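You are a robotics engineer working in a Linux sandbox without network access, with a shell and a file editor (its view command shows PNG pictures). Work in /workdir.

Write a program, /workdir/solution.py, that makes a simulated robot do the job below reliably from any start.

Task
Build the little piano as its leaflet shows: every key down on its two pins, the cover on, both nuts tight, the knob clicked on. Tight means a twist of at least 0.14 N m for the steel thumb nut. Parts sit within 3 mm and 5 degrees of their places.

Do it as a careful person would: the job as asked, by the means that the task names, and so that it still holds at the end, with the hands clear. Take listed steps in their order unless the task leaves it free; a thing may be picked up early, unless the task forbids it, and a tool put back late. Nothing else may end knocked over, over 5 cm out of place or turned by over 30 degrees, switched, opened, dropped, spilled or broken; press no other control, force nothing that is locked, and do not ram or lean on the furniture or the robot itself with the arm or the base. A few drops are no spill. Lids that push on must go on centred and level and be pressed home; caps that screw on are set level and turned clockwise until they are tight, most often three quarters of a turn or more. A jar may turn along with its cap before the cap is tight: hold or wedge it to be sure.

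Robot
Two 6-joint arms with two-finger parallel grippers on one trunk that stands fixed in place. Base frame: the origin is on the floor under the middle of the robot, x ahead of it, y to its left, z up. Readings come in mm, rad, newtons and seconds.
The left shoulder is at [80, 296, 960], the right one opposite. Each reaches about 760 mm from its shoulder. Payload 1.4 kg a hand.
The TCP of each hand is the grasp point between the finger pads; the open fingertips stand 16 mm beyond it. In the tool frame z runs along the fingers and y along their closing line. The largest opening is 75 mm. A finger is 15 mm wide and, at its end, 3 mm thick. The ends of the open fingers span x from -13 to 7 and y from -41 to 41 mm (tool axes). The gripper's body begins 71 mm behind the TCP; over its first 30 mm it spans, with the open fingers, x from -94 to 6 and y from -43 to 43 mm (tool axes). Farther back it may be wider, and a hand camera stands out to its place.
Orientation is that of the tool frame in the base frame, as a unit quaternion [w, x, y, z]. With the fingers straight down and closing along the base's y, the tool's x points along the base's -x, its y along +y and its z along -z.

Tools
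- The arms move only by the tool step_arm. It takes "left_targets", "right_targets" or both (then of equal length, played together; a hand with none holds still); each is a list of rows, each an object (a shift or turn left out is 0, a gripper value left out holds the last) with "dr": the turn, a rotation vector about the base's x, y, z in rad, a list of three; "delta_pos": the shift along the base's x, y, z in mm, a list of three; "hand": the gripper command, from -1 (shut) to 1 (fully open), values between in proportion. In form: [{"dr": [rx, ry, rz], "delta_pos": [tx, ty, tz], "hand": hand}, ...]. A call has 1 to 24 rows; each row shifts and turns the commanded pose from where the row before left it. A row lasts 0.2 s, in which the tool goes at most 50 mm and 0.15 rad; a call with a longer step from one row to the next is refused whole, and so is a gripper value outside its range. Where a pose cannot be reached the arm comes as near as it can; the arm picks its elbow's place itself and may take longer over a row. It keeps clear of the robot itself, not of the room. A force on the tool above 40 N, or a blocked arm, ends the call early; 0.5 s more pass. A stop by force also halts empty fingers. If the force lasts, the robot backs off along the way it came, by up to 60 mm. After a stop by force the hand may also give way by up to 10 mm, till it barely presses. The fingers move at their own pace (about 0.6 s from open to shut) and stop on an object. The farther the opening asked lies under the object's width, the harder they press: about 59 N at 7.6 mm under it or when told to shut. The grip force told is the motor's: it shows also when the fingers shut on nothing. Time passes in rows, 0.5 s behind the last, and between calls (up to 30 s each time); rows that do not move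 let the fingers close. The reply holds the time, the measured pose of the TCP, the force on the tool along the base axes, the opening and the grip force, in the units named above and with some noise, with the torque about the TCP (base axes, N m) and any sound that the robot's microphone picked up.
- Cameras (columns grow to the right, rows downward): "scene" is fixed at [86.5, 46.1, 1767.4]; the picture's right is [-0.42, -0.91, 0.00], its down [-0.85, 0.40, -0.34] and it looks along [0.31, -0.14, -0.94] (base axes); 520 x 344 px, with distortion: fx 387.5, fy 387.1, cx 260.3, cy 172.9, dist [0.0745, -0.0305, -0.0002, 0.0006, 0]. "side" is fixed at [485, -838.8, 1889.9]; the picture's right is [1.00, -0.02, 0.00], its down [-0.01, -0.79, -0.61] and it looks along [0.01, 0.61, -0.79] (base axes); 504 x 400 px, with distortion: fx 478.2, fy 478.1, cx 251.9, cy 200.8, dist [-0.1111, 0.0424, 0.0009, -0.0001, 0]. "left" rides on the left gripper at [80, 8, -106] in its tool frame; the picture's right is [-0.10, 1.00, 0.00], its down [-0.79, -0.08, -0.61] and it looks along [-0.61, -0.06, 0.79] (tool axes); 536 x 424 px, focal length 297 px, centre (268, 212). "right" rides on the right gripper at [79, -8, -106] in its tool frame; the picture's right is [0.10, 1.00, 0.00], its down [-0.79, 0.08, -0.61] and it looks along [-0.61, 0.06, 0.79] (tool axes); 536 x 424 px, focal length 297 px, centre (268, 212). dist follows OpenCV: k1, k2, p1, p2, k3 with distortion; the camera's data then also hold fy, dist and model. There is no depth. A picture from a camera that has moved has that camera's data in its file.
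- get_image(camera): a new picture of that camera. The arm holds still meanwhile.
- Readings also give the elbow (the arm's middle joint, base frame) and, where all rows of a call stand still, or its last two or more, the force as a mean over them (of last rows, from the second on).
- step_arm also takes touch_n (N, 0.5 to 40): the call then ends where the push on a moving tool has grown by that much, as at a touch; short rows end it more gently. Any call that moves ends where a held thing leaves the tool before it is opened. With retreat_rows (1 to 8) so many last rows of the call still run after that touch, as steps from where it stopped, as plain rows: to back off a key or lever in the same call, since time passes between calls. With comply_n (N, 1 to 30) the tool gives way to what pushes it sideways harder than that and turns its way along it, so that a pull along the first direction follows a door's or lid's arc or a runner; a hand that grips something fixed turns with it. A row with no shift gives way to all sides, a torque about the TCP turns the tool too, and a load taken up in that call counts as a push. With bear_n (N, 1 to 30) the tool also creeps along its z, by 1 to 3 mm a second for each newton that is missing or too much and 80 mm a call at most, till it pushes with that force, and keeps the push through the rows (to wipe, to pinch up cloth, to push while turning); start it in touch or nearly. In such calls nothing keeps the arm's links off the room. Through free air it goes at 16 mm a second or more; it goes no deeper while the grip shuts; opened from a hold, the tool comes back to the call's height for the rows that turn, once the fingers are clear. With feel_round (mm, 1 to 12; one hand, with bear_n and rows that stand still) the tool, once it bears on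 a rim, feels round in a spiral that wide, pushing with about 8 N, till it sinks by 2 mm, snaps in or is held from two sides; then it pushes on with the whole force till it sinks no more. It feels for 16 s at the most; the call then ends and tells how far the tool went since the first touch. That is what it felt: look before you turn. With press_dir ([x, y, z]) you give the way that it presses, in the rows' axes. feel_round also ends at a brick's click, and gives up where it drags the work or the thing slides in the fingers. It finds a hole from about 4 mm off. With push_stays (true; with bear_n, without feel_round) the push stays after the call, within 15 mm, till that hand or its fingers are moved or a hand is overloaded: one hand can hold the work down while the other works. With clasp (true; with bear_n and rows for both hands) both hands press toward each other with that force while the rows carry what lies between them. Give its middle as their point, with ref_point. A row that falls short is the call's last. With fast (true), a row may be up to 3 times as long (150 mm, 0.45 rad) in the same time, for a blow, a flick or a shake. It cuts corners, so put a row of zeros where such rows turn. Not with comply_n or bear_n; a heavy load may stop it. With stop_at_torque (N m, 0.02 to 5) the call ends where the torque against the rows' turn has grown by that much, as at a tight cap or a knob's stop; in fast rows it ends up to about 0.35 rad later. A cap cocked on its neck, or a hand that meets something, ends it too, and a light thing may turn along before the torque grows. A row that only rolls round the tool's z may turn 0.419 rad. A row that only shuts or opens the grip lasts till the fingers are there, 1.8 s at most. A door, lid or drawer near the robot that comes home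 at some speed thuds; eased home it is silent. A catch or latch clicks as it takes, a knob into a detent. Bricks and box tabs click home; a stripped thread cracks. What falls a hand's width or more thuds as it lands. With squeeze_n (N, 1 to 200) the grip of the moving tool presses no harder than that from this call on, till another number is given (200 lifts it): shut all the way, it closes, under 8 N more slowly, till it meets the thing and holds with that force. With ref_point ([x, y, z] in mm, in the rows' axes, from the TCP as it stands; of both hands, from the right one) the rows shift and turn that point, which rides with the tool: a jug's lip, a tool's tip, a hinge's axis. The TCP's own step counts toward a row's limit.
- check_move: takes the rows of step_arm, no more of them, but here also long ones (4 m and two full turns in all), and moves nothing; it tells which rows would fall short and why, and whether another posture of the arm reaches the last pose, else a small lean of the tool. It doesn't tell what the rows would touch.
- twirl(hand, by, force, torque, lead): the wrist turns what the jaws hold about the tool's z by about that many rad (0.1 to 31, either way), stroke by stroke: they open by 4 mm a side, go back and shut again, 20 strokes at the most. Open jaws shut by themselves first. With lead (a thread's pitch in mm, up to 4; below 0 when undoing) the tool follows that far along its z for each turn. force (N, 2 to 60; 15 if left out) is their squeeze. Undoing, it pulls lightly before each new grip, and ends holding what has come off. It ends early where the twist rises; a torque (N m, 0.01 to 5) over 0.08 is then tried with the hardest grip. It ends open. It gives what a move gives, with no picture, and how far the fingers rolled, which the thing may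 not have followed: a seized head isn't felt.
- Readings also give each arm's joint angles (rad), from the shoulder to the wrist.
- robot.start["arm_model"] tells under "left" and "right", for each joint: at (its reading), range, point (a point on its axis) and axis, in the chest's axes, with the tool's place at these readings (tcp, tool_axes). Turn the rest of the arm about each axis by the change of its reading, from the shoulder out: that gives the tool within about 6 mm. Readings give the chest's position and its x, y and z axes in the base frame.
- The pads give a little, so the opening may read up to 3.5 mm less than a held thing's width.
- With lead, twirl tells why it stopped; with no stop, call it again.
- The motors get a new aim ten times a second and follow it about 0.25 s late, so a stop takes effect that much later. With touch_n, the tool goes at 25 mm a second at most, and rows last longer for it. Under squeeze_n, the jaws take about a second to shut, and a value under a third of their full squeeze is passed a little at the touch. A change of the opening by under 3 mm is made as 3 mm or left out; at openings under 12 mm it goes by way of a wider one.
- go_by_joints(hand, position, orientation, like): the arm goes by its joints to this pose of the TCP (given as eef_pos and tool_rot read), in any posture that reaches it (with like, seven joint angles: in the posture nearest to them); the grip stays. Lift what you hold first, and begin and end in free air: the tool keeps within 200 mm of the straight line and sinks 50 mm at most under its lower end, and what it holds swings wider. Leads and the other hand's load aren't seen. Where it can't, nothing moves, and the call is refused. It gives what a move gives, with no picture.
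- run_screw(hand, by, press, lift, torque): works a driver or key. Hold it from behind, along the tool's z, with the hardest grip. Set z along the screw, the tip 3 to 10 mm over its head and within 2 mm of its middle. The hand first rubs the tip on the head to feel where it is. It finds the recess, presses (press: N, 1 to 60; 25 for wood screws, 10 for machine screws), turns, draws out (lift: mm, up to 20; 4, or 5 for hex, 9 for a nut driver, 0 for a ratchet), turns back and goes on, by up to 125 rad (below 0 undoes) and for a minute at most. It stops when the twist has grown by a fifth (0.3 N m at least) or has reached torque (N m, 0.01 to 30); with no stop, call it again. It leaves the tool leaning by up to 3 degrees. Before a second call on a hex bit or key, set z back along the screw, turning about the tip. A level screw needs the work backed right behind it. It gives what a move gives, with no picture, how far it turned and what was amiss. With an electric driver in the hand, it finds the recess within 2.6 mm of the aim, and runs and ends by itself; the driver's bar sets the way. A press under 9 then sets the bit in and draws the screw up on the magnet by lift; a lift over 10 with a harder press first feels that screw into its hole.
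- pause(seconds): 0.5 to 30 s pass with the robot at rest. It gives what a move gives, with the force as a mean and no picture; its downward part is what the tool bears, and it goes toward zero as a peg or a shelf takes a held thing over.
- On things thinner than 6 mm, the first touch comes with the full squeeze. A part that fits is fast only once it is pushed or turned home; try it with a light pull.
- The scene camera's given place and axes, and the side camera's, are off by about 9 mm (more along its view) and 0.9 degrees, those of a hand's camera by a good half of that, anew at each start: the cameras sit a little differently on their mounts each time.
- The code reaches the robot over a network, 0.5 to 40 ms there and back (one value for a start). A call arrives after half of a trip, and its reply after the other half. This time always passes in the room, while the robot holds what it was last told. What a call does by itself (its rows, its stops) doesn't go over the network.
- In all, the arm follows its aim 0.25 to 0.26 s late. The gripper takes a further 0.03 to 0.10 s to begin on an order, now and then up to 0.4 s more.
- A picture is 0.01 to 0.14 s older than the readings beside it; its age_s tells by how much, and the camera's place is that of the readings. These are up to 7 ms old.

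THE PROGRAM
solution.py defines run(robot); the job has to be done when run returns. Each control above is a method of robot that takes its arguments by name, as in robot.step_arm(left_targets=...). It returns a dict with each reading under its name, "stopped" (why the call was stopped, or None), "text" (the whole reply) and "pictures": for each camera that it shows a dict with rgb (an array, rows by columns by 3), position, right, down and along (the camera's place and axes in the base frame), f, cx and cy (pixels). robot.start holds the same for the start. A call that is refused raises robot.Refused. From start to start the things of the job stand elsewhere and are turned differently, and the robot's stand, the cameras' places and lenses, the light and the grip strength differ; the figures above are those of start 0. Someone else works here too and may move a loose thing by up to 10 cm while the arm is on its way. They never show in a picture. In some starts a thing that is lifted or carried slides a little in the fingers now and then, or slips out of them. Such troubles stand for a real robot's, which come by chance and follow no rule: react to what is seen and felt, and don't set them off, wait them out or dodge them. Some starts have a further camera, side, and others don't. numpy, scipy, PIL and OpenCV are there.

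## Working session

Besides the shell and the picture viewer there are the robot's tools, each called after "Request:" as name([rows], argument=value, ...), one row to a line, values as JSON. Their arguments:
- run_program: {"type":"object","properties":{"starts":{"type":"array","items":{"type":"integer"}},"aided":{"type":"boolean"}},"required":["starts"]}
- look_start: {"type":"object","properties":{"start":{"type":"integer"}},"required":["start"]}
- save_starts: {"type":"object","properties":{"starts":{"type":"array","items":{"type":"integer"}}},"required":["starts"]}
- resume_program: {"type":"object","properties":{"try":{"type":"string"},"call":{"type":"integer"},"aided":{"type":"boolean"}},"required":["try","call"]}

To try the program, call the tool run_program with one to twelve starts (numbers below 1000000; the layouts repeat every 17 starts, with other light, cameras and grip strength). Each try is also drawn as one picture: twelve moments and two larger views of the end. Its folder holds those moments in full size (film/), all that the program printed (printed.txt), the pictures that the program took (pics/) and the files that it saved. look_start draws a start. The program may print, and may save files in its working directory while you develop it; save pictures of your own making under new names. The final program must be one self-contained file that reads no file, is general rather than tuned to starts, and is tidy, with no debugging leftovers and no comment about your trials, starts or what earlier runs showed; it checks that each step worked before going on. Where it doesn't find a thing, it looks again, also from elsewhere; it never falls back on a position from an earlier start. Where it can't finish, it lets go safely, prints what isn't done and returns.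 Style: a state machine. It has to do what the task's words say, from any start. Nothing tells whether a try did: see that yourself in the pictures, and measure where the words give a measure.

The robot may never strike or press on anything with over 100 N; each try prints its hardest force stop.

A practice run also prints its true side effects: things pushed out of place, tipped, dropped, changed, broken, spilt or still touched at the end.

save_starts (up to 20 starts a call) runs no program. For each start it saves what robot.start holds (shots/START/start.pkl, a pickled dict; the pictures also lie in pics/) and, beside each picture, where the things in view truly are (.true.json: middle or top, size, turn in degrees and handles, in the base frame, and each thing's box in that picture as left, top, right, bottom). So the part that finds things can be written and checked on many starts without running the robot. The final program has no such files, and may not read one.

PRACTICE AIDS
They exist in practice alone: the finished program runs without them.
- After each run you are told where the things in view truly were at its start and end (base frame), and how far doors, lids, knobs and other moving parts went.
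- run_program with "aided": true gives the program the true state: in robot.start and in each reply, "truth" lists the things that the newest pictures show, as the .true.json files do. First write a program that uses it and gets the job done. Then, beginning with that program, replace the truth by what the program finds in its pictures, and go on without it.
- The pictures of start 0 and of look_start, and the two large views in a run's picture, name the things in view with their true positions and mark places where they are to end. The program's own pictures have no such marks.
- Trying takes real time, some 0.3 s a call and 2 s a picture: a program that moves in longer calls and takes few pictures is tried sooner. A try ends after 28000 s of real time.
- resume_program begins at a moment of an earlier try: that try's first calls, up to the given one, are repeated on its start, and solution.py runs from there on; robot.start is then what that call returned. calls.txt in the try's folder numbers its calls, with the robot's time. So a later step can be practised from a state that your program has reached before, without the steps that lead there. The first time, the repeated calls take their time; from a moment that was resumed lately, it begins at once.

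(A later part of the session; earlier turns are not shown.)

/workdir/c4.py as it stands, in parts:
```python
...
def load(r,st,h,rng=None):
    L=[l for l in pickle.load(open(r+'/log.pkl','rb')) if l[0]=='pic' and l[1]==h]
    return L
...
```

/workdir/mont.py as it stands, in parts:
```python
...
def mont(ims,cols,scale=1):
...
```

View /workdir/v/a.png

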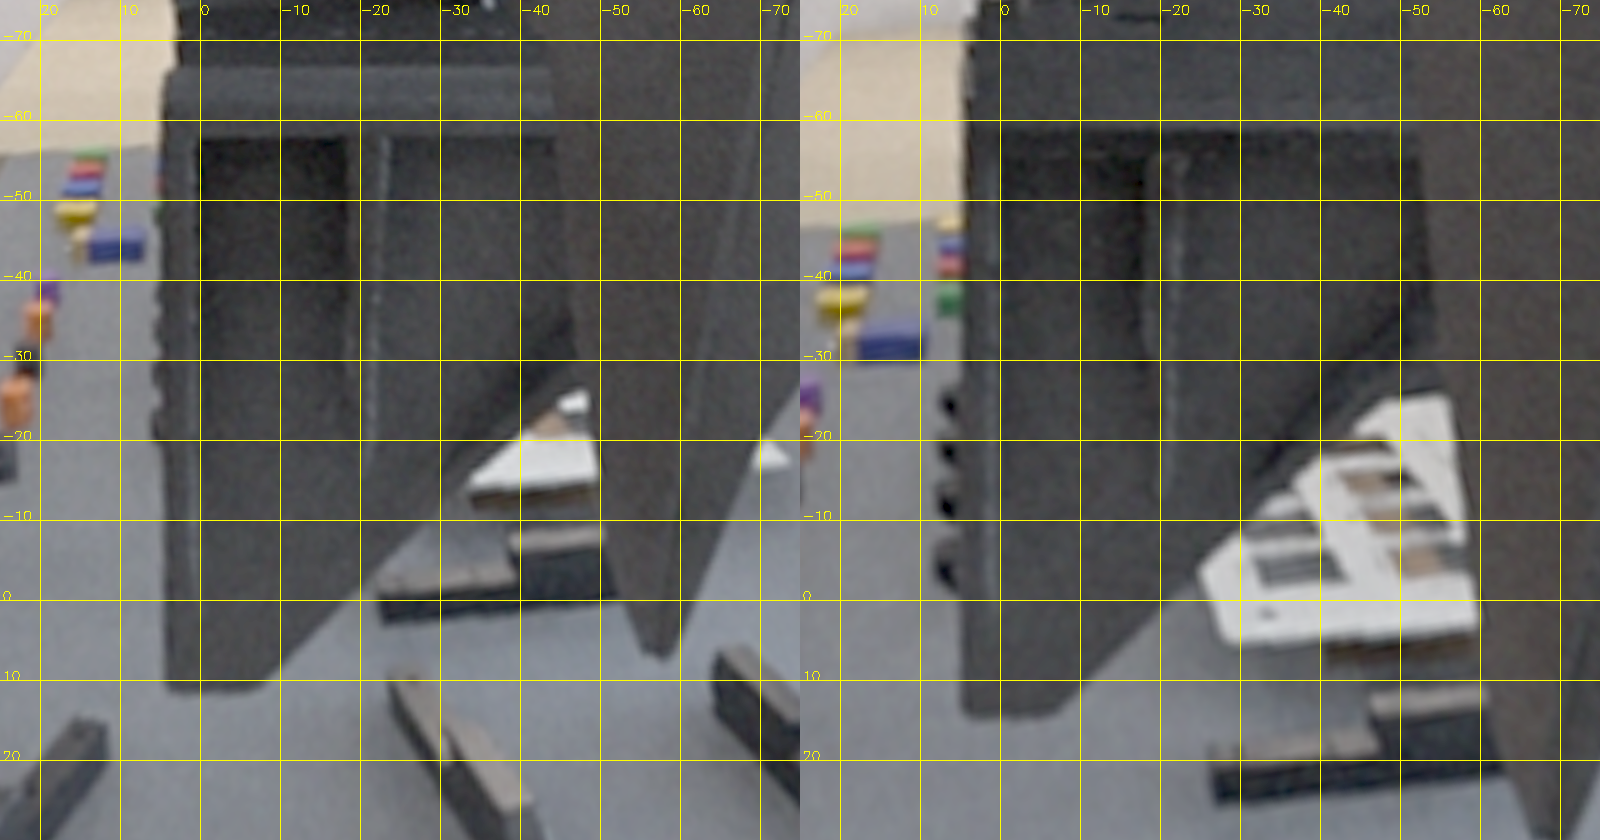

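```bash
cd /workdir && ls -la && cat src/a_geom.py
```

```text
total 44268
drwxr-xr-x  9 agent agent     4096 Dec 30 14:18 .
drwxr-xr-x 22 root  root      4096 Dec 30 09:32 ..
-rw-r--r--  1 agent agent     7412 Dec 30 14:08 P16.pkl
-rw-r--r--  1 agent agent 45012290 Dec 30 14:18 V16.pkl
-rw-r--r--  1 agent agent     3454 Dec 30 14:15 c1.py
-rw-r--r--  1 agent agent     2176 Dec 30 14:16 c2.py
-rw-r--r--  1 agent agent     1685 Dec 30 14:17 c3.py
-rw-r--r--  1 agent agent     1901 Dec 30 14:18 c4.py
-rw-r--r--  1 agent agent   172082 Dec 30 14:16 cal.pkl
-rw-r--r--  1 agent agent      732 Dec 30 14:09 casepar.pkl
-rw-r--r--  1 agent agent     4253 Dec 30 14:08 efit.py
drwxr-xr-x  2 agent agent     4096 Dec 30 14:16 exp
-rw-r--r--  1 agent agent     1771 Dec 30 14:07 g1.py
-rw-r--r--  1 agent agent     2370 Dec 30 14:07 g2.py
-rw-r--r--  1 agent agent     1735 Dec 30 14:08 g3.py
-rw-r--r--  1 agent agent      756 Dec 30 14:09 g4.py
-rw-r--r--  1 agent agent     1520 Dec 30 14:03 kin.py
-rw-r--r--  1 agent agent     1489 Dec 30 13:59 lay.py
-rw-r--r--  1 agent agent      718 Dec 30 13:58 mont.py
drwxr-xr-x  2 agent agent     4096 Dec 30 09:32 pics
-rw-r--r--  1 agent agent      330 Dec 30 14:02 rot.py
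drwxr-xr-x  9 agent agent     4096 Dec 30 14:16 runs
drwxr-xr-x 19 agent agent     4096 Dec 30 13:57 shots
-rw-r--r--  1 agent agent     8713 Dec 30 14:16 solution.py
drwxr-xr-x  2 agent agent     4096 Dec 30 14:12 src
drwxr-xr-x  3 agent agent     4096 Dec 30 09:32 start0
-rw-r--r--  1 agent agent      822 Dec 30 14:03 t1.py
-rw-r--r--  1 agent agent      278 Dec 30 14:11 t2.py
-rw-r--r--  1 agent agent     1327 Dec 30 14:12 t3.py
drwxr-xr-x  2 agent agent     4096 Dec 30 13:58 v
-rw-r--r--  1 agent agent     2297 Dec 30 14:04 xlib.py
import math

import cv2
import numpy as np
from scipy.spatial.transform import Rotation

# --------------------------------------------------------------------------
# Rigid motions (4 x 4 matrices, mm and rad)
# --------------------------------------------------------------------------
DEG = math.pi / 180
UP = np.array([0.0, 0.0, 1.0])
FINGERS_DOWN = np.diag([-1.0, 1.0, -1.0])


def turn(axis, angle):
    """Rotation matrices about axis 0, 1 or 2; angle may be an array."""
    c, s = np.cos(angle), np.sin(angle)
    i, j = (axis + 1) % 3, (axis + 2) % 3
    out = np.zeros(np.shape(c) + (3, 3))
    out[..., axis, axis] = 1
    out[..., i, i] = out[..., j, j] = c
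    out[..., i, j], out[..., j, i] = -s, s
    return out


def rot_exp(vector):
    return cv2.Rodrigues(np.asarray(vector, float))[0]


def rot_log(matrix):
    return Rotation.from_matrix(matrix).as_rotvec()


def pose(position=(0, 0, 0), rotation=np.eye(3)):
    position, rotation = np.asarray(position, float), np.asarray(rotation)
    out = np.zeros(np.broadcast_shapes(position.shape[:-1], rotation.shape[:-2]) + (4, 4))
    out[..., :3, :3], out[..., :3, 3], out[..., 3, 3] = rotation, position, 1
    return out


def flat_pose(x, y, z, yaw):
    return pose((x, y, z), turn(2, yaw))


def inv(t):
    rotation = np.swapaxes(t[..., :3, :3], -1, -2)
    return pose(-(rotation @ t[..., :3, 3:])[..., 0], rotation)


def carry(t, points):
    return np.asarray(points, float) @ t[:3, :3].T + t[:3, 3]


def shifted(t, offset):
    out = t.copy()
    out[..., :3, 3] += offset
    return out


def twist_pose(twist):
    return pose(twist[:3], rot_exp(twist[3:]))


def pose_twist(t):
    return np.r_[t[:3, 3], rot_log(t[:3, :3])]


def yaw_of(t):
    return math.atan2(t[1, 0] - t[0, 1], t[0, 0] + t[1, 1])


def tilt_of(t):
    return math.acos(np.clip(t[2, 2], -1, 1))


def wrap(angle):
    return (angle + math.pi) % (2 * math.pi) - math.pi


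def unit(v):
    return v / np.maximum(np.linalg.norm(v, axis=-1, keepdims=True), 1e-9)


def tool_turn(yaw, pitch=0.0, roll=0.0):
    """Fingers down, closing across the heading yaw, their tips pitched ahead."""
    return turn(2, yaw) @ turn(0, roll) @ turn(1, -np.asarray(pitch)) @ FINGERS_DOWN


# --------------------------------------------------------------------------
# Arm kinematics: base turn, three pitch joints, wrist swing, tool roll
# --------------------------------------------------------------------------
class Kinematics:
    JOINTS = [0, 1, 3, 4, 5, 6]
    ZERO = np.array([0, 0, 1, 1, 1, 0]) * math.pi / 2
    AXES = (2, 1, 1, 1, 0, 2)

    def __init__(self, model, chest):
        """Derives the link lengths from the model by turning it to ZERO."""
        at, limits, points, axes = (np.array(model[key], float)[self.JOINTS]
                                    for key in ("at", "range", "point", "axis"))
        t, places, self.sign = pose(chest), [], np.ones(6)
        for i, axis in enumerate(unit(axes)):
            places.append(carry(t, points[i]))
            self.sign[i] = np.sign((t[:3, :3] @ axis)[self.AXES[i]])
            rotation = rot_exp(axis * (self.ZERO[i] - at[i]))
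            t = t @ pose(points[i] - rotation @ points[i], rotation)
        tcp = carry(t, model["tcp"])
        self.base = np.r_[places[0][:2], places[1][2]]
        wrist = np.r_[places[5][:2], places[4][2]]
        chain = [self.base, places[1], places[2], places[3], wrist, wrist, tcp]
        self.links = np.diff(chain, axis=0) * [1, 0, 1]
        self.limits = np.sort((limits - self.ZERO[:, None]) * self.sign[:, None], axis=1)

    def from_reading(self, angles):
        return (np.array(angles)[self.JOINTS] - self.ZERO) * self.sign

    def frames(self, q):
        """The six joints' frames and the tool's pose; q may be a stack."""
        q = np.asarray(q, float)
        place, rotation, out = self.base, np.eye(3), []
        for i in range(6):
            rotation = rotation @ turn(self.AXES[i], q[..., i])
            out.append(pose(place, rotation))
            place = place + rotation @ self.links[i]
        return out + [pose(place, rotation @ FINGERS_DOWN)]

    def forward(self, q):
        return self.frames(q)[-1]

    def jacobian(self, q):
        frames = self.frames(q)
        axes = np.array([f[:3, k] for f, k in zip(frames, self.AXES)])
        arms = frames[6][:3, 3] - np.array([f[:3, 3] for f in frames[:6]])
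        return np.vstack([np.cross(axes, arms).T, axes.T])

    def inverse(self, t):
        """Joint angles for tool poses, and the room (rad) left to the nearest limit."""
        rotation = t[..., :3, :3] @ FINGERS_DOWN
        wrist = t[..., :3, 3] - rotation @ self.links[5] - self.base
        heading = np.arctan2(wrist[..., 1], wrist[..., 0])
        local = turn(2, -heading) @ rotation
        pitch = np.arctan2(local[..., 0, 2], local[..., 2, 2])
        swing = -np.arcsin(np.clip(local[..., 1, 2], -1, 1))
        roll = np.arctan2(local[..., 1, 0], local[..., 1, 1])
        drop = -self.links[3, 2]
        x = np.hypot(wrist[..., 0], wrist[..., 1]) - self.links[0, 0] + drop * np.sin(pitch)
        z = wrist[..., 2] + drop * np.cos(pitch)
        upper, fore = np.linalg.norm(self.links[1:3], axis=1)
        cosine = (x * x + z * z - upper ** 2 - fore ** 2) / (2 * upper * fore)
        bend = np.arccos(np.clip(cosine, -1, 1))
        shoulder = np.arctan2(x, z) - np.arctan2(fore * np.sin(bend), upper + fore * np.cos(bend))
        elbow = bend - math.atan2(self.links[2, 0], self.links[2, 2])
        q = np.stack([heading, shoulder, elbow, pitch - shoulder - elbow, swing, roll], -1)
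        room = np.minimum(q - self.limits[:, 0], self.limits[:, 1] - q).min(-1)
        return q, np.minimum(room, np.minimum(bend - 0.25, 8 * (0.97 - cosine)))
```

```bash
cd /workdir && cat exp/base0.py exp/cal.py exp/fing.py c1.py c3.py c4.py efit.py
```

```text
import pickle,time
np.set_printoptions(suppress=True,linewidth=200,precision=2)
LOG=[]
def save(): pickle.dump(LOG,open('log.pkl','wb'))
def qR(q): return Rotation.from_quat([q[1],q[2],q[3],q[0]]).as_matrix()
class XArm:
    def __init__(s,robot,h):
        s.r=robot;s.h=h;s.K=Kinematics(robot.start['arm_model'][h],robot.start['chest position']);s.up(robot.start);s.cmd=s.T.copy()
    def up(s,o):
        s.o=o;s.T=pose(o[s.h+'_eef_pos'],qR(o[s.h+'_tool_rot']));s.q=s.K.inverse(s.T)[0]
    def play(s,poses,hand=None,**kw):
        while poses:
            part,poses=poses[:24],poses[24:];rows=[]
            for t in part:
                rows.append({'delta_pos':(t[:3,3]-s.cmd[:3,3]).tolist(),'dr':rot_log(t[:3,:3]@s.cmd[:3,:3].T).tolist()});s.cmd=t
                if hand is not None: rows[-1]['hand']=hand
            o=s.r.step_arm(**{s.h+'_targets':rows},**kw);s.up(o)
            LOG.append(('step',s.h,s.cmd,{k:v for k,v in o.items() if k not in('pictures','truth')}))
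            extra=[l for l in o['text'].split('\n') if not l.split(':')[0] in o and 'allow' not in l]
            if extra or o['stopped']: print(s.h,o['time_s'],o['stopped'],extra)
            if 'reach' in o['text'] or o['stopped']: s.cmd=s.T.copy();return False
        return True
    def go(s,T,hand=None,still=3,**kw):
        a=s.K.inverse(s.cmd)[0];b=s.K.inverse(T)[0];n=1
        while True:
            u=np.linspace(0,1,n+1);P=s.K.forward(a+(u*u*(3-2*u))[:,None]*(b-a));P[0]=s.cmd;P[-1]=T
            P[1:-1,2,3]=np.maximum(P[1:-1,2,3],min(T[2,3],s.cmd[2,3]))
            if all(np.linalg.norm(x[:3,3]-y[:3,3])<45 and np.linalg.norm(rot_log(x[:3,:3]@y[:3,:3].T))<0.145 for x,y in zip(P,P[1:])): break
            n+=1
        return s.play(list(P[1:])+[T]*still,hand,**kw)
    def pic(s):
        o=s.r.get_image(camera=s.h)
        LOG.append(('pic',s.h,o['pictures'][s.h],{k:v for k,v in s.o.items() if k not in('pictures','truth')},o.get('truth')))
        return o['pictures'][s.h]
def run(robot):
    t0=time.time()
    LOG.append(('start',{k:v for k,v in robot.start.items()}))
    c=[t for t in robot.start['truth'] if 'case' in t['name']][0] if isinstance(robot.start['truth'],list) else None
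    B=flat_pose(*c['centre'][:2],740,c['yaw']*DEG)@pose((7,-35.6,12.4))
    pads=carry(B,[[-73.5,0,0],[73.5,0,0],[-63,22,0],[42,22,0],[0,10,0]])
    rng=np.random.default_rng(1)
    A={h:XArm(robot,h) for h in('left','right')}
    park={'left':pose((280,380,950),tool_turn(0.3)),'right':pose((280,-420,950),tool_turn(-0.4))}
    for h in A: A[h].go(park[h])
    for h,a in A.items():
        p=robot.start['pictures'][h]
        T0=pose(robot.start[h+'_eef_pos'],qR(robot.start[h+'_tool_rot']))
        M=inv(T0)@pose(p['position'],np.array([p['right'],p['down'],p['along']]).T)
        views=[]
        for _ in range(200000):
            P=np.array([*(c['centre'][:2]+rng.uniform(-260,260,2)),rng.uniform(835,930)])
            if (P[:2]-c['centre'][:2])@[.7,.7]>10 or P[0]<300: continue
            T=pose(P,tool_turn(rng.uniform(-2.5,2.5),rng.uniform(-25,35)*DEG,rng.uniform(-20,20)*DEG))
            if a.K.inverse(T)[1]<0.12 or (T@M)[0,3]<230: continue
            Y=carry(inv(T@M),pads);uv=Y[:,:2]/Y[:,2:]*297+[268,212]
            if Y[:,2].min()<60 or Y[:,2].max()>290 or uv[:,0].min()<30 or uv[:,0].max()>506 or uv[:,1].min()<25: continue
            if uv[:,1].max()>170 and not(uv[:,1].max()<300 and ((uv[:,0]>200)&(uv[:,0]<335)).sum()>=3): continue
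            views.append(T)
            if len(views)==20: break
        print(h,len(views))
        for T in views: a.go(T);a.pic()
        a.go(park[h])
    save()
def run(robot):
    LOG.append(('start',{k:v for k,v in robot.start.items()}))
    L=XArm(robot,'left');R=XArm(robot,'right')
    R.go(pose((330,-300,960),tool_turn(0.5)))
    L.go(pose((400,60,900),tool_turn(0)))
    R.go(pose((400,-30,930),tool_turn(math.pi/2,30*DEG)));R.pic()
    L.go(L.cmd,hand=-1);R.pic();L.pic()
    R.go(pose((400,-60,930),tool_turn(math.pi/2,30*DEG)))
    L.go(pose((400,60,900),tool_turn(-45*DEG)));R.pic()
    L.go(pose((400,60,900),tool_turn(-90*DEG)))
    R.go(pose((400,-30,930),tool_turn(math.pi/2,30*DEG)));R.pic()
    L.go(L.cmd,hand=-0.5);R.pic();L.pic()
    R.go(pose((330,-300,960),tool_turn(0.5)))
    L.go(pose((330,300,960),tool_turn(0)))
    R.go(R.cmd,hand=1)
    for y in(-110,-10):
        R.go(pose((600,y,990),tool_turn(0,35*DEG)));R.pic()
    R.go(pose((450,-100,900),tool_turn(0,10*DEG)))
    for h in(1,0.5,0,-0.4,-0.7,-1): R.go(R.cmd,hand=h);R.pic();print(h,R.o['right_width'],R.o['right_finger_force'])
    save()
import pickle,sys,glob
sys.path.insert(0,'src')
from a_geom import *
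from scipy.optimize import least_squares
np.set_printoptions(suppress=True,linewidth=200,precision=2)
PADS=np.array([[(i-3.5)*21,0,0] for i in range(8)]+[[(i-3)*21,22.32,0] for i in (0,1,3,4,5)])
def pads(rgb):
    f=cv2.GaussianBlur(rgb.astype(np.float32),(0,0),0.7);r,g,b=f[...,0],f[...,1],f[...,2]
    y=(np.minimum(r,g)-b)/(r+g+b+30)
    n,lab,st,ce=cv2.connectedComponentsWithStats(((y>0.07)&(r>0.9*g)).astype(np.uint8));out=[]
    for i in range(1,n):
        x,yy,w,h,a=st[i]
        if a<8 or a>1500 or a<0.5*w*h or x<5 or yy<5 or x+w>531 or yy+h>419: continue
        sl=np.s_[yy-5:yy+h+5,x-5:x+w+5];m=(lab[sl]==i).astype(np.uint8);inn=cv2.dilate(m,np.ones((3,3)))>0;rr=(cv2.dilate(m,np.ones((7,7)))>0)&~inn
        c=np.median(f[sl][rr],0)
        if c[1]<c[0]*1.08: continue
        v=(r-0.5*b)[sl];lo=np.median(v[rr]);hi=np.percentile(v[m>0],70);wg=np.clip((v-lo)/(hi-lo)*1.6-0.3,0,1)*inn
        Y,X=np.nonzero(wg);ww=wg[Y,X];out.append([(X*ww).sum()/ww.sum()+x-5,(Y*ww).sum()/ww.sum()+yy-5])
    return np.array(out).reshape(-1,2)
def proj(T,X):
    Y=carry(T,X);return Y[:,:2]/Y[:,2:]*297.15+[267.5,211.5]
def match(d,T):
    # T board->cam prior
    C=inv(T);rays=np.c_[(d-[267.5,211.5])/297.15,np.ones(len(d))]@C[:3,:3].T;W=C[:3,3]-rays*(C[2,3]/rays[:,2])[:,None]
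    w=W[:,0]+1j*W[:,1];m=PADS[:,0]+1j*PADS[:,1];cand=[]
    for i in range(len(w)):
      for j in range(13):
        if abs(w[i]-m[j])>70: continue
        for a in np.arange(-9,10,3)*DEG:
          for s in(0.8,0.9,1,1.1,1.2):
            D=np.abs(((w-w[i])*s*np.exp(1j*a)+m[j])[:,None]-m);cand.append((np.minimum(D.min(1),6).sum(),D.argmin(1),D.min(1)<6))
    cand.sort(key=lambda c:c[0]);_,ids,ok=cand[0];x=np.zeros(6)
    for _ in range(3):
        s=least_squares(lambda x:np.r_[(proj(T@twist_pose(x*[1,1,1,.01,.01,.01]),PADS[ids[ok]])-d[ok]).ravel(),x*0.002],x,loss='cauchy',f_scale=.3);x=s.x
        D=np.linalg.norm(proj(T@twist_pose(x*[1,1,1,.01,.01,.01]),PADS)[None]-d[:,None],axis=2);ids=D.argmin(1);ok=D.min(1)<1.0
    return T@twist_pose(x*[1,1,1,.01,.01,.01]),d[ok],ids[ok],np.median(D.min(1)[ok])
def qR(q): return Rotation.from_quat([q[1],q[2],q[3],q[0]]).as_matrix()
def camT(p): return pose(p['position'],Rotation.from_matrix(np.array([p['right'],p['down'],p['along']]).T).as_matrix())
if __name__=='__main__':
  D={}
  for r in sorted(glob.glob('runs/004*')):
    L=pickle.load(open(r+'/log.pkl','rb'));st=L[0][1]
    c=[t for t in st['truth'] if 'case' in t['name']][0];B=flat_pose(*c['centre'][:2],740,c['yaw']*DEG)@pose((7,-35.6,12.4))
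    for h in('left','right'):
        K=Kinematics(st['arm_model'][h],st['chest position']);out=[];Ms=[];prev=None
        for k,l in enumerate(L):
            if l[0]!='pic' or l[1]!=h: continue
            C=camT(l[2]);o=l[3];T=pose(o[h+'_eef_pos'],qR(o[h+'_tool_rot']));Ms.append(pose_twist(inv(T)@C))
            d=pads(l[2]['rgb']);q=K.inverse(T)[0];dq=np.zeros(6) if prev is None else q-prev;prev=q
            if len(d)<7: continue
            try: Tb,d,ids,e=match(d,inv(C)@B)
            except Exception: continue
            if len(d)>=8 and (ids>7).sum()>=2: out.append(dict(C=C,T=T,Tb=Tb,d=d,ids=ids,dq=dq,e=e,qc=K.inverse(L[k-1][2])[0]))
        Ms=np.array(Ms);print(r,h,len(out),np.median([o['e'] for o in out]).round(3),Ms.mean(0),Ms.std(0))
        D[r,h]=(K,B,twist_pose(Ms.mean(0)),out)
  pickle.dump(D,open('cal.pkl','wb'))
from c1 import *
import copy
from mont import mont
D=pickle.load(open('cal.pkl','rb'))
def calib(K,B,M,out):
    Q=np.array([K.inverse(o['C']@inv(M))[0] for o in out]);S=np.tanh(np.array([o['dq'] for o in out])/0.02)
    sig=np.r_[np.full(6,.1),5,5,5,.01,.01,.01,20,20,20,.05,.05,1e-4,np.full(6,.003)]
    def mod(x,q,s):
        p=x*sig
        return pose(K.base)@twist_pose(p[12:18])@pose(-K.base)@K.forward(q+p[:6]-p[18:24]*s),M@twist_pose(p[6:12])
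    def res(x):
        T,m=mod(x,Q,S);return np.concatenate([(proj(inv(c)@B,PADS[o['ids']])-o['d']).ravel()*2 for c,o in zip(T@m,out)]+[x])
    x=least_squares(res,np.zeros(24)).x
    return lambda C:mod(x,K.inverse(C@inv(M))[0],0)
if __name__=='__main__':
    f={h:calib(*D['runs/004_start1',h]) for h in('left','right')}
    L=[l for l in pickle.load(open('runs/005_start1/log.pkl','rb')) if l[0]=='pic']
    Tl,Ml=f['left'](camT(L[2][2]));ims=[]
    for k,y in((0,None),(1,0)):
        Tr,Mr=f['right'](camT(L[k][2]));T=inv(Tr@Mr)@Tl;sc=8
        X,Z=np.meshgrid(np.arange(25,-75,-1/sc),np.arange(-75,30,1/sc))
        uv=proj(T,np.c_[X.ravel(),np.full(X.size,-39 if y is None else y),Z.ravel()]).astype(np.float32)
        im=cv2.remap(L[k][2]['rgb'][...,::-1],uv[:,0].reshape(X.shape),uv[:,1].reshape(X.shape),cv2.INTER_CUBIC);im=(255*(im/255)**0.55).astype(np.uint8)
        for x in range(20,-75,-10): cv2.line(im,((25-x)*sc,0),((25-x)*sc,900),(0,255,255)); cv2.putText(im,str(x),((25-x)*sc,14),0,0.45,(0,255,255))
        for z in range(-70,30,10): cv2.line(im,(0,(z+75)*sc),(900,(z+75)*sc),(0,255,255)); cv2.putText(im,str(z),(2,(z+75)*sc),0,0.45,(0,255,255))
        ims.append(im)
    cv2.imwrite('v/a.png',mont(ims,2))
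from c3 import *
import json
def load(r,st,h,rng=None):
    L=[l for l in pickle.load(open(r+'/log.pkl','rb')) if l[0]=='pic' and l[1]==h]
    return L
st=pickle.load(open('shots/16/start.pkl','rb'));h='right';K=Kinematics(st['arm_model'][h],st['chest position'])
B=flat_pose(480,-371,740,-88*DEG)@pose((7,-35.6,12.4));L=load('runs/003_start16',st,h);out=[];Ms=[]
for k,l in enumerate(L):
    C=camT(l[2]);o=l[3];T=pose(o[h+'_eef_pos'],qR(o[h+'_tool_rot']));Ms.append(pose_twist(inv(T)@C))
    if k==14 or 15<k<52: continue
    d=pads(l[2]['rgb'])
    if len(d)<6: continue
    Tb,d,ids,e=match(d,inv(C@twist_pose([0,0,0,0,0,0]))@B)
    if len(d)>=6 and (ids>7).sum()>=2: out.append(dict(C=C,Tb=Tb,d=d,ids=ids,dq=np.zeros(6)));print(k,len(d),end=';')
f=calib(K,B,twist_pose(np.median(Ms,0)),out)
V=[(l[2]['rgb'],np.matmul(*f(camT(l[2])))) for l in L]
pickle.dump(V,open('V16.pkl','wb'))
def ortho(v,T,x0,x1,y0,y1,sc=6):
    X,Y=np.meshgrid(np.arange(x0,x1,1/sc),np.arange(y1,y0,-1/sc))
    uv=proj(inv(v[1])@T,np.c_[X.ravel(),Y.ravel(),0*X.ravel()]).astype(np.float32)
    im=cv2.remap(v[0][...,::-1],uv[:,0].reshape(X.shape),uv[:,1].reshape(X.shape),cv2.INTER_CUBIC);im=(255*(im/255)**0.7).astype(np.uint8)
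    for x in range(x0,x1,10): cv2.line(im,((x-x0)*sc,0),((x-x0)*sc,12),(0,255,255)); cv2.putText(im,str(x),((x-x0)*sc-8,24),0,0.35,(0,255,255))
    for y in range(y0,y1,10): cv2.line(im,(0,(y1-y)*sc),(12,(y1-y)*sc),(0,255,255)); cv2.putText(im,str(y),(14,(y1-y)*sc+4),0,0.35,(0,255,255))
    return im
print(len(V))
z=lambda k,r,s:cv2.resize((255*(cv2.rotate(V[k][0][...,::-1],cv2.ROTATE_180)[r]/255)**0.65).astype(np.uint8),None,fx=s,fy=s,interpolation=cv2.INTER_CUBIC)
cv2.imwrite('v/a.png',mont([z(58,np.s_[280:400,200:420],4),z(66,np.s_[120:200,230:340],6),z(65,np.s_[170:330,30:536],1.8),z(65,np.s_[290:424,300:536],3.6),z(64,np.s_[30:230,190:360],2.4),z(4,np.s_[290:424,0:220],3.6)],2))
import cv2,numpy as np,pickle
from scipy.optimize import least_squares
from scipy.ndimage import map_coordinates
from scipy.spatial.transform import Rotation as Rot
from mont import mont
np.set_printoptions(suppress=True,linewidth=200,precision=2)
F=297.15;C0=np.array([267.5,211.5])
def proj(X,R,t):
    Y=(X-t)@R; return Y[:,:2]/Y[:,2:]*F+C0
def hidden(X,eye,boxes,m=0.4):
    h=np.zeros(len(X),bool);d=eye-X;d[np.abs(d)<1e-9]=1e-9
    for lo,hi in boxes:
        a=(np.array(lo)+m-X)/d;b=(np.array(hi)-m-X)/d
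        t0=np.minimum(a,b).max(1);t1=np.maximum(a,b).min(1)
        h|=(t1>np.maximum(t0,0))&(t0<1)
    return h
def seg(a,b,n):
    a=np.array(a,float);b=np.array(b,float);s=np.linspace(0.08,0.92,n)[:,None]
    return a+s*(b-a),np.tile((b-a)/np.linalg.norm(b-a),(n,1))
def circ(c,r,n=16):
    a=np.arange(n)*2*np.pi/n
    return np.array(c)+r*np.c_[np.cos(a),np.sin(a),0*a],np.c_[-np.sin(a),np.cos(a),0*a]
def cat(l): return np.vstack([a for a,b in l]),np.vstack([b for a,b in l])
def search(img,uv,nrm,rad):
    s=np.arange(-rad-1,rad+1.01,0.25)
    pts=uv[:,None]+s[None,:,None]*nrm[:,None]
    tg=np.c_[-nrm[:,1],nrm[:,0]]
    pr=sum(cv2.remap(img,(pts+k*tg[:,None])[...,0].astype(np.float32),(pts+k*tg[:,None])[...,1].astype(np.float32),cv2.INTER_LINEAR) for k in(-1,0,1))/3
    g=np.linalg.norm(pr[:,6:]-pr[:,:-6],axis=2);s=s[3:-3]
    g=cv2.GaussianBlur(g,(7,1),1.5)
    i=(g*np.exp(-0.5*(s/rad)**2))[:,1:-1].argmax(1)+1;k=np.arange(len(g))
    for _ in range(4): i=np.clip(i+(g[k,np.minimum(i+1,len(s)-1)]>g[k,i]).astype(int)-(g[k,i-1]>g[k,i]).astype(int),1,len(s)-2)
    a,b,c=g[k,i-1],g[k,i],g[k,i+1]
    off=s[i]+0.25*np.clip(0.5*(a-c)/np.minimum(a-2*b+c,-1e-6),-1,1)
    return off,np.where((b>=a)&(b>=c),b,0)
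def fit(model,par,views,free,rads=(6,4,3,2,2),pose=False,thr=10,mask=None):
    """views: [rgb,R,t]; model(par,eye)->(P,T,boxes)"""
    par=dict(par)
    for rad in rads:
        obs=[]
        for rgb,R,t in views:
            P,T,B=model(par,t);uv=proj(P,R,t);tg=proj(P+0.1*T,R,t)-uv;ln=np.linalg.norm(tg,axis=1);tg/=ln[:,None];n=np.c_[tg[:,1],-tg[:,0]]
            ok=~hidden(P,t,B)&(((P-t)@R)[:,2]>20)&(uv[:,0]>8)&(uv[:,0]<528)&(uv[:,1]>8)&(uv[:,1]<416)
            if mask is not None: ok&=mask[np.clip(uv[:,1].astype(int),0,423),np.clip(uv[:,0].astype(int),0,535)]==0
            off,g=search(rgb.astype(np.float32),uv,n,rad);ok&=g>thr
            obs.append((ok,(uv+off[:,None]*n)[ok],n[ok]))
        def unpack(x):
            p=dict(par);p.update(zip(free,x));V=[]
            for k,(rgb,R,t) in enumerate(views):
                if pose:
                    v=x[len(free)+6*k:len(free)+6*k+6];D=Rot.from_rotvec(v[:3]/100).as_matrix();R=D@R;t=D@t+v[3:]
                V.append([rgb,R,t])
            return p,V
        def res(x):
            p,V=unpack(x)
            return np.concatenate([((proj(model(p,t)[0][ok],R,t)-e)*n).sum(1) for (rgb,R,t),(ok,e,n) in zip(V,obs)]+[0.03*(x-x0)])
        x0=np.r_[[par[k] for k in free],np.zeros(6*len(views) if pose else 0)]
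        s=least_squares(res,x0,loss='cauchy',f_scale=0.12*rad,max_nfev=15);par,views=unpack(s.x)
    print({k:round(float(par[k]),2) for k in free},'med',np.median(np.abs(s.fun)).round(3))
    return par,views
def draw(model,par,v,sc=2,crop=False):
    rgb,R,t=v;im=cv2.resize(rgb[...,::-1],None,fx=sc,fy=sc,interpolation=cv2.INTER_CUBIC)
    P,T,B=model(par,t);ok=~hidden(P,t,B)&(((P-t)@R)[:,2]>20);uv=(proj(P[ok],R,t)+0.5)*sc-0.5
    for u in uv:
        if np.abs(u).max()<5000: cv2.circle(im,(int(u[0]*16),int(u[1]*16)),16,(0,255,0),-1,cv2.LINE_AA,4)
    if crop:
        a=np.maximum(uv.min(0)-10*sc,0).astype(int);b=(uv.max(0)+10*sc).astype(int);im=im[a[1]:b[1],a[0]:b[0]]
    return cv2.rotate(im,cv2.ROTATE_180)
def prism(poly,z0,z1,bottom=True,n=None):
    l=[]
    for k,(a,b) in enumerate(zip(poly,poly[1:]+poly[:1])):
        m=n[k] if n else 12
        l.append(seg((*a,z1),(*b,z1),m)); l.append(seg((*a,z0),(*a,z1),4))
        if bottom: l.append(seg((*a,z0),(*b,z0),m))
    return l
def cyl(c,r,z0,z1,eye,n=5):
    d=eye[:2]-np.array(c);D=np.linalg.norm(d);a0=np.arctan2(d[1],d[0]);da=np.arccos(min(r/D,1))
    return [seg((c[0]+r*np.cos(a),c[1]+r*np.sin(a),z0),(c[0]+r*np.cos(a),c[1]+r*np.sin(a),z1),n) for a in(a0-da,a0+da)]
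```

```bash
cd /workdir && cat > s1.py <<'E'
import pickle,cv2,numpy as np
from mont import mont
V=pickle.load(open('V16.pkl','rb'))
z=lambda k,r,s:cv2.resize((255*(cv2.rotate(V[k][0][...,::-1],cv2.ROTATE_180)[r]/255)**0.65).astype(np.uint8),None,fx=s,fy=s,interpolation=cv2.INTER_CUBIC)
cv2.imwrite('v/a.png',mont([z(57,np.s_[280:400,200:420],4),z(65,np.s_[120:200,230:340],6),z(64,np.s_[170:330,30:536],1.8),z(64,np.s_[290:424,300:536],3.6),z(63,np.s_[30:230,190:360],2.4),z(4,np.s_[290:424,0:220],3.6)],2))
E
python s1.py; cat mont.py rot.py; ls runs/003_start16/pics | head -5
```

```text
import cv2,numpy as np,sys
def mont(ims,cols,scale=1):
    h=max(i.shape[0] for i in ims); w=max(i.shape[1] for i in ims)
    rows=(len(ims)+cols-1)//cols
    M=np.zeros((rows*h,cols*w,3),np.uint8)
    for k,i in enumerate(ims):
        if i.ndim==2: i=cv2.cvtColor(i,cv2.COLOR_GRAY2BGR)
        M[k//cols*h:k//cols*h+i.shape[0],k%cols*w:k%cols*w+i.shape[1]]=i
    if scale!=1: M=cv2.resize(M,None,fx=scale,fy=scale,interpolation=cv2.INTER_CUBIC)
    return M
if __name__=='__main__':
    out=sys.argv[1]; cols=int(sys.argv[2]); sc=float(sys.argv[3])
    ims=[]
    for f in sys.argv[4:]:
        i=cv2.imread(f); cv2.putText(i,f[-32:],(3,12),0,0.4,(0,255,255),1); ims.append(i)
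    cv2.imwrite(out,mont(ims,cols,sc))
import cv2,sys
from mont import mont
out=sys.argv[1]; cols=int(sys.argv[2]); sc=float(sys.argv[3])
ims=[]
for f in sys.argv[4:]:
    i=cv2.imread(f)
    if 'left' in f or 'right' in f: i=cv2.rotate(i,cv2.ROTATE_180)
    cv2.putText(i,f.split('/')[-1],(3,12),0,0.45,(0,255,255),1); ims.append(i)
cv2.imwrite(out,mont(ims,cols,sc))
000_left.json
000_left.png
000_right.json
000_right.png
000_scene.json
```

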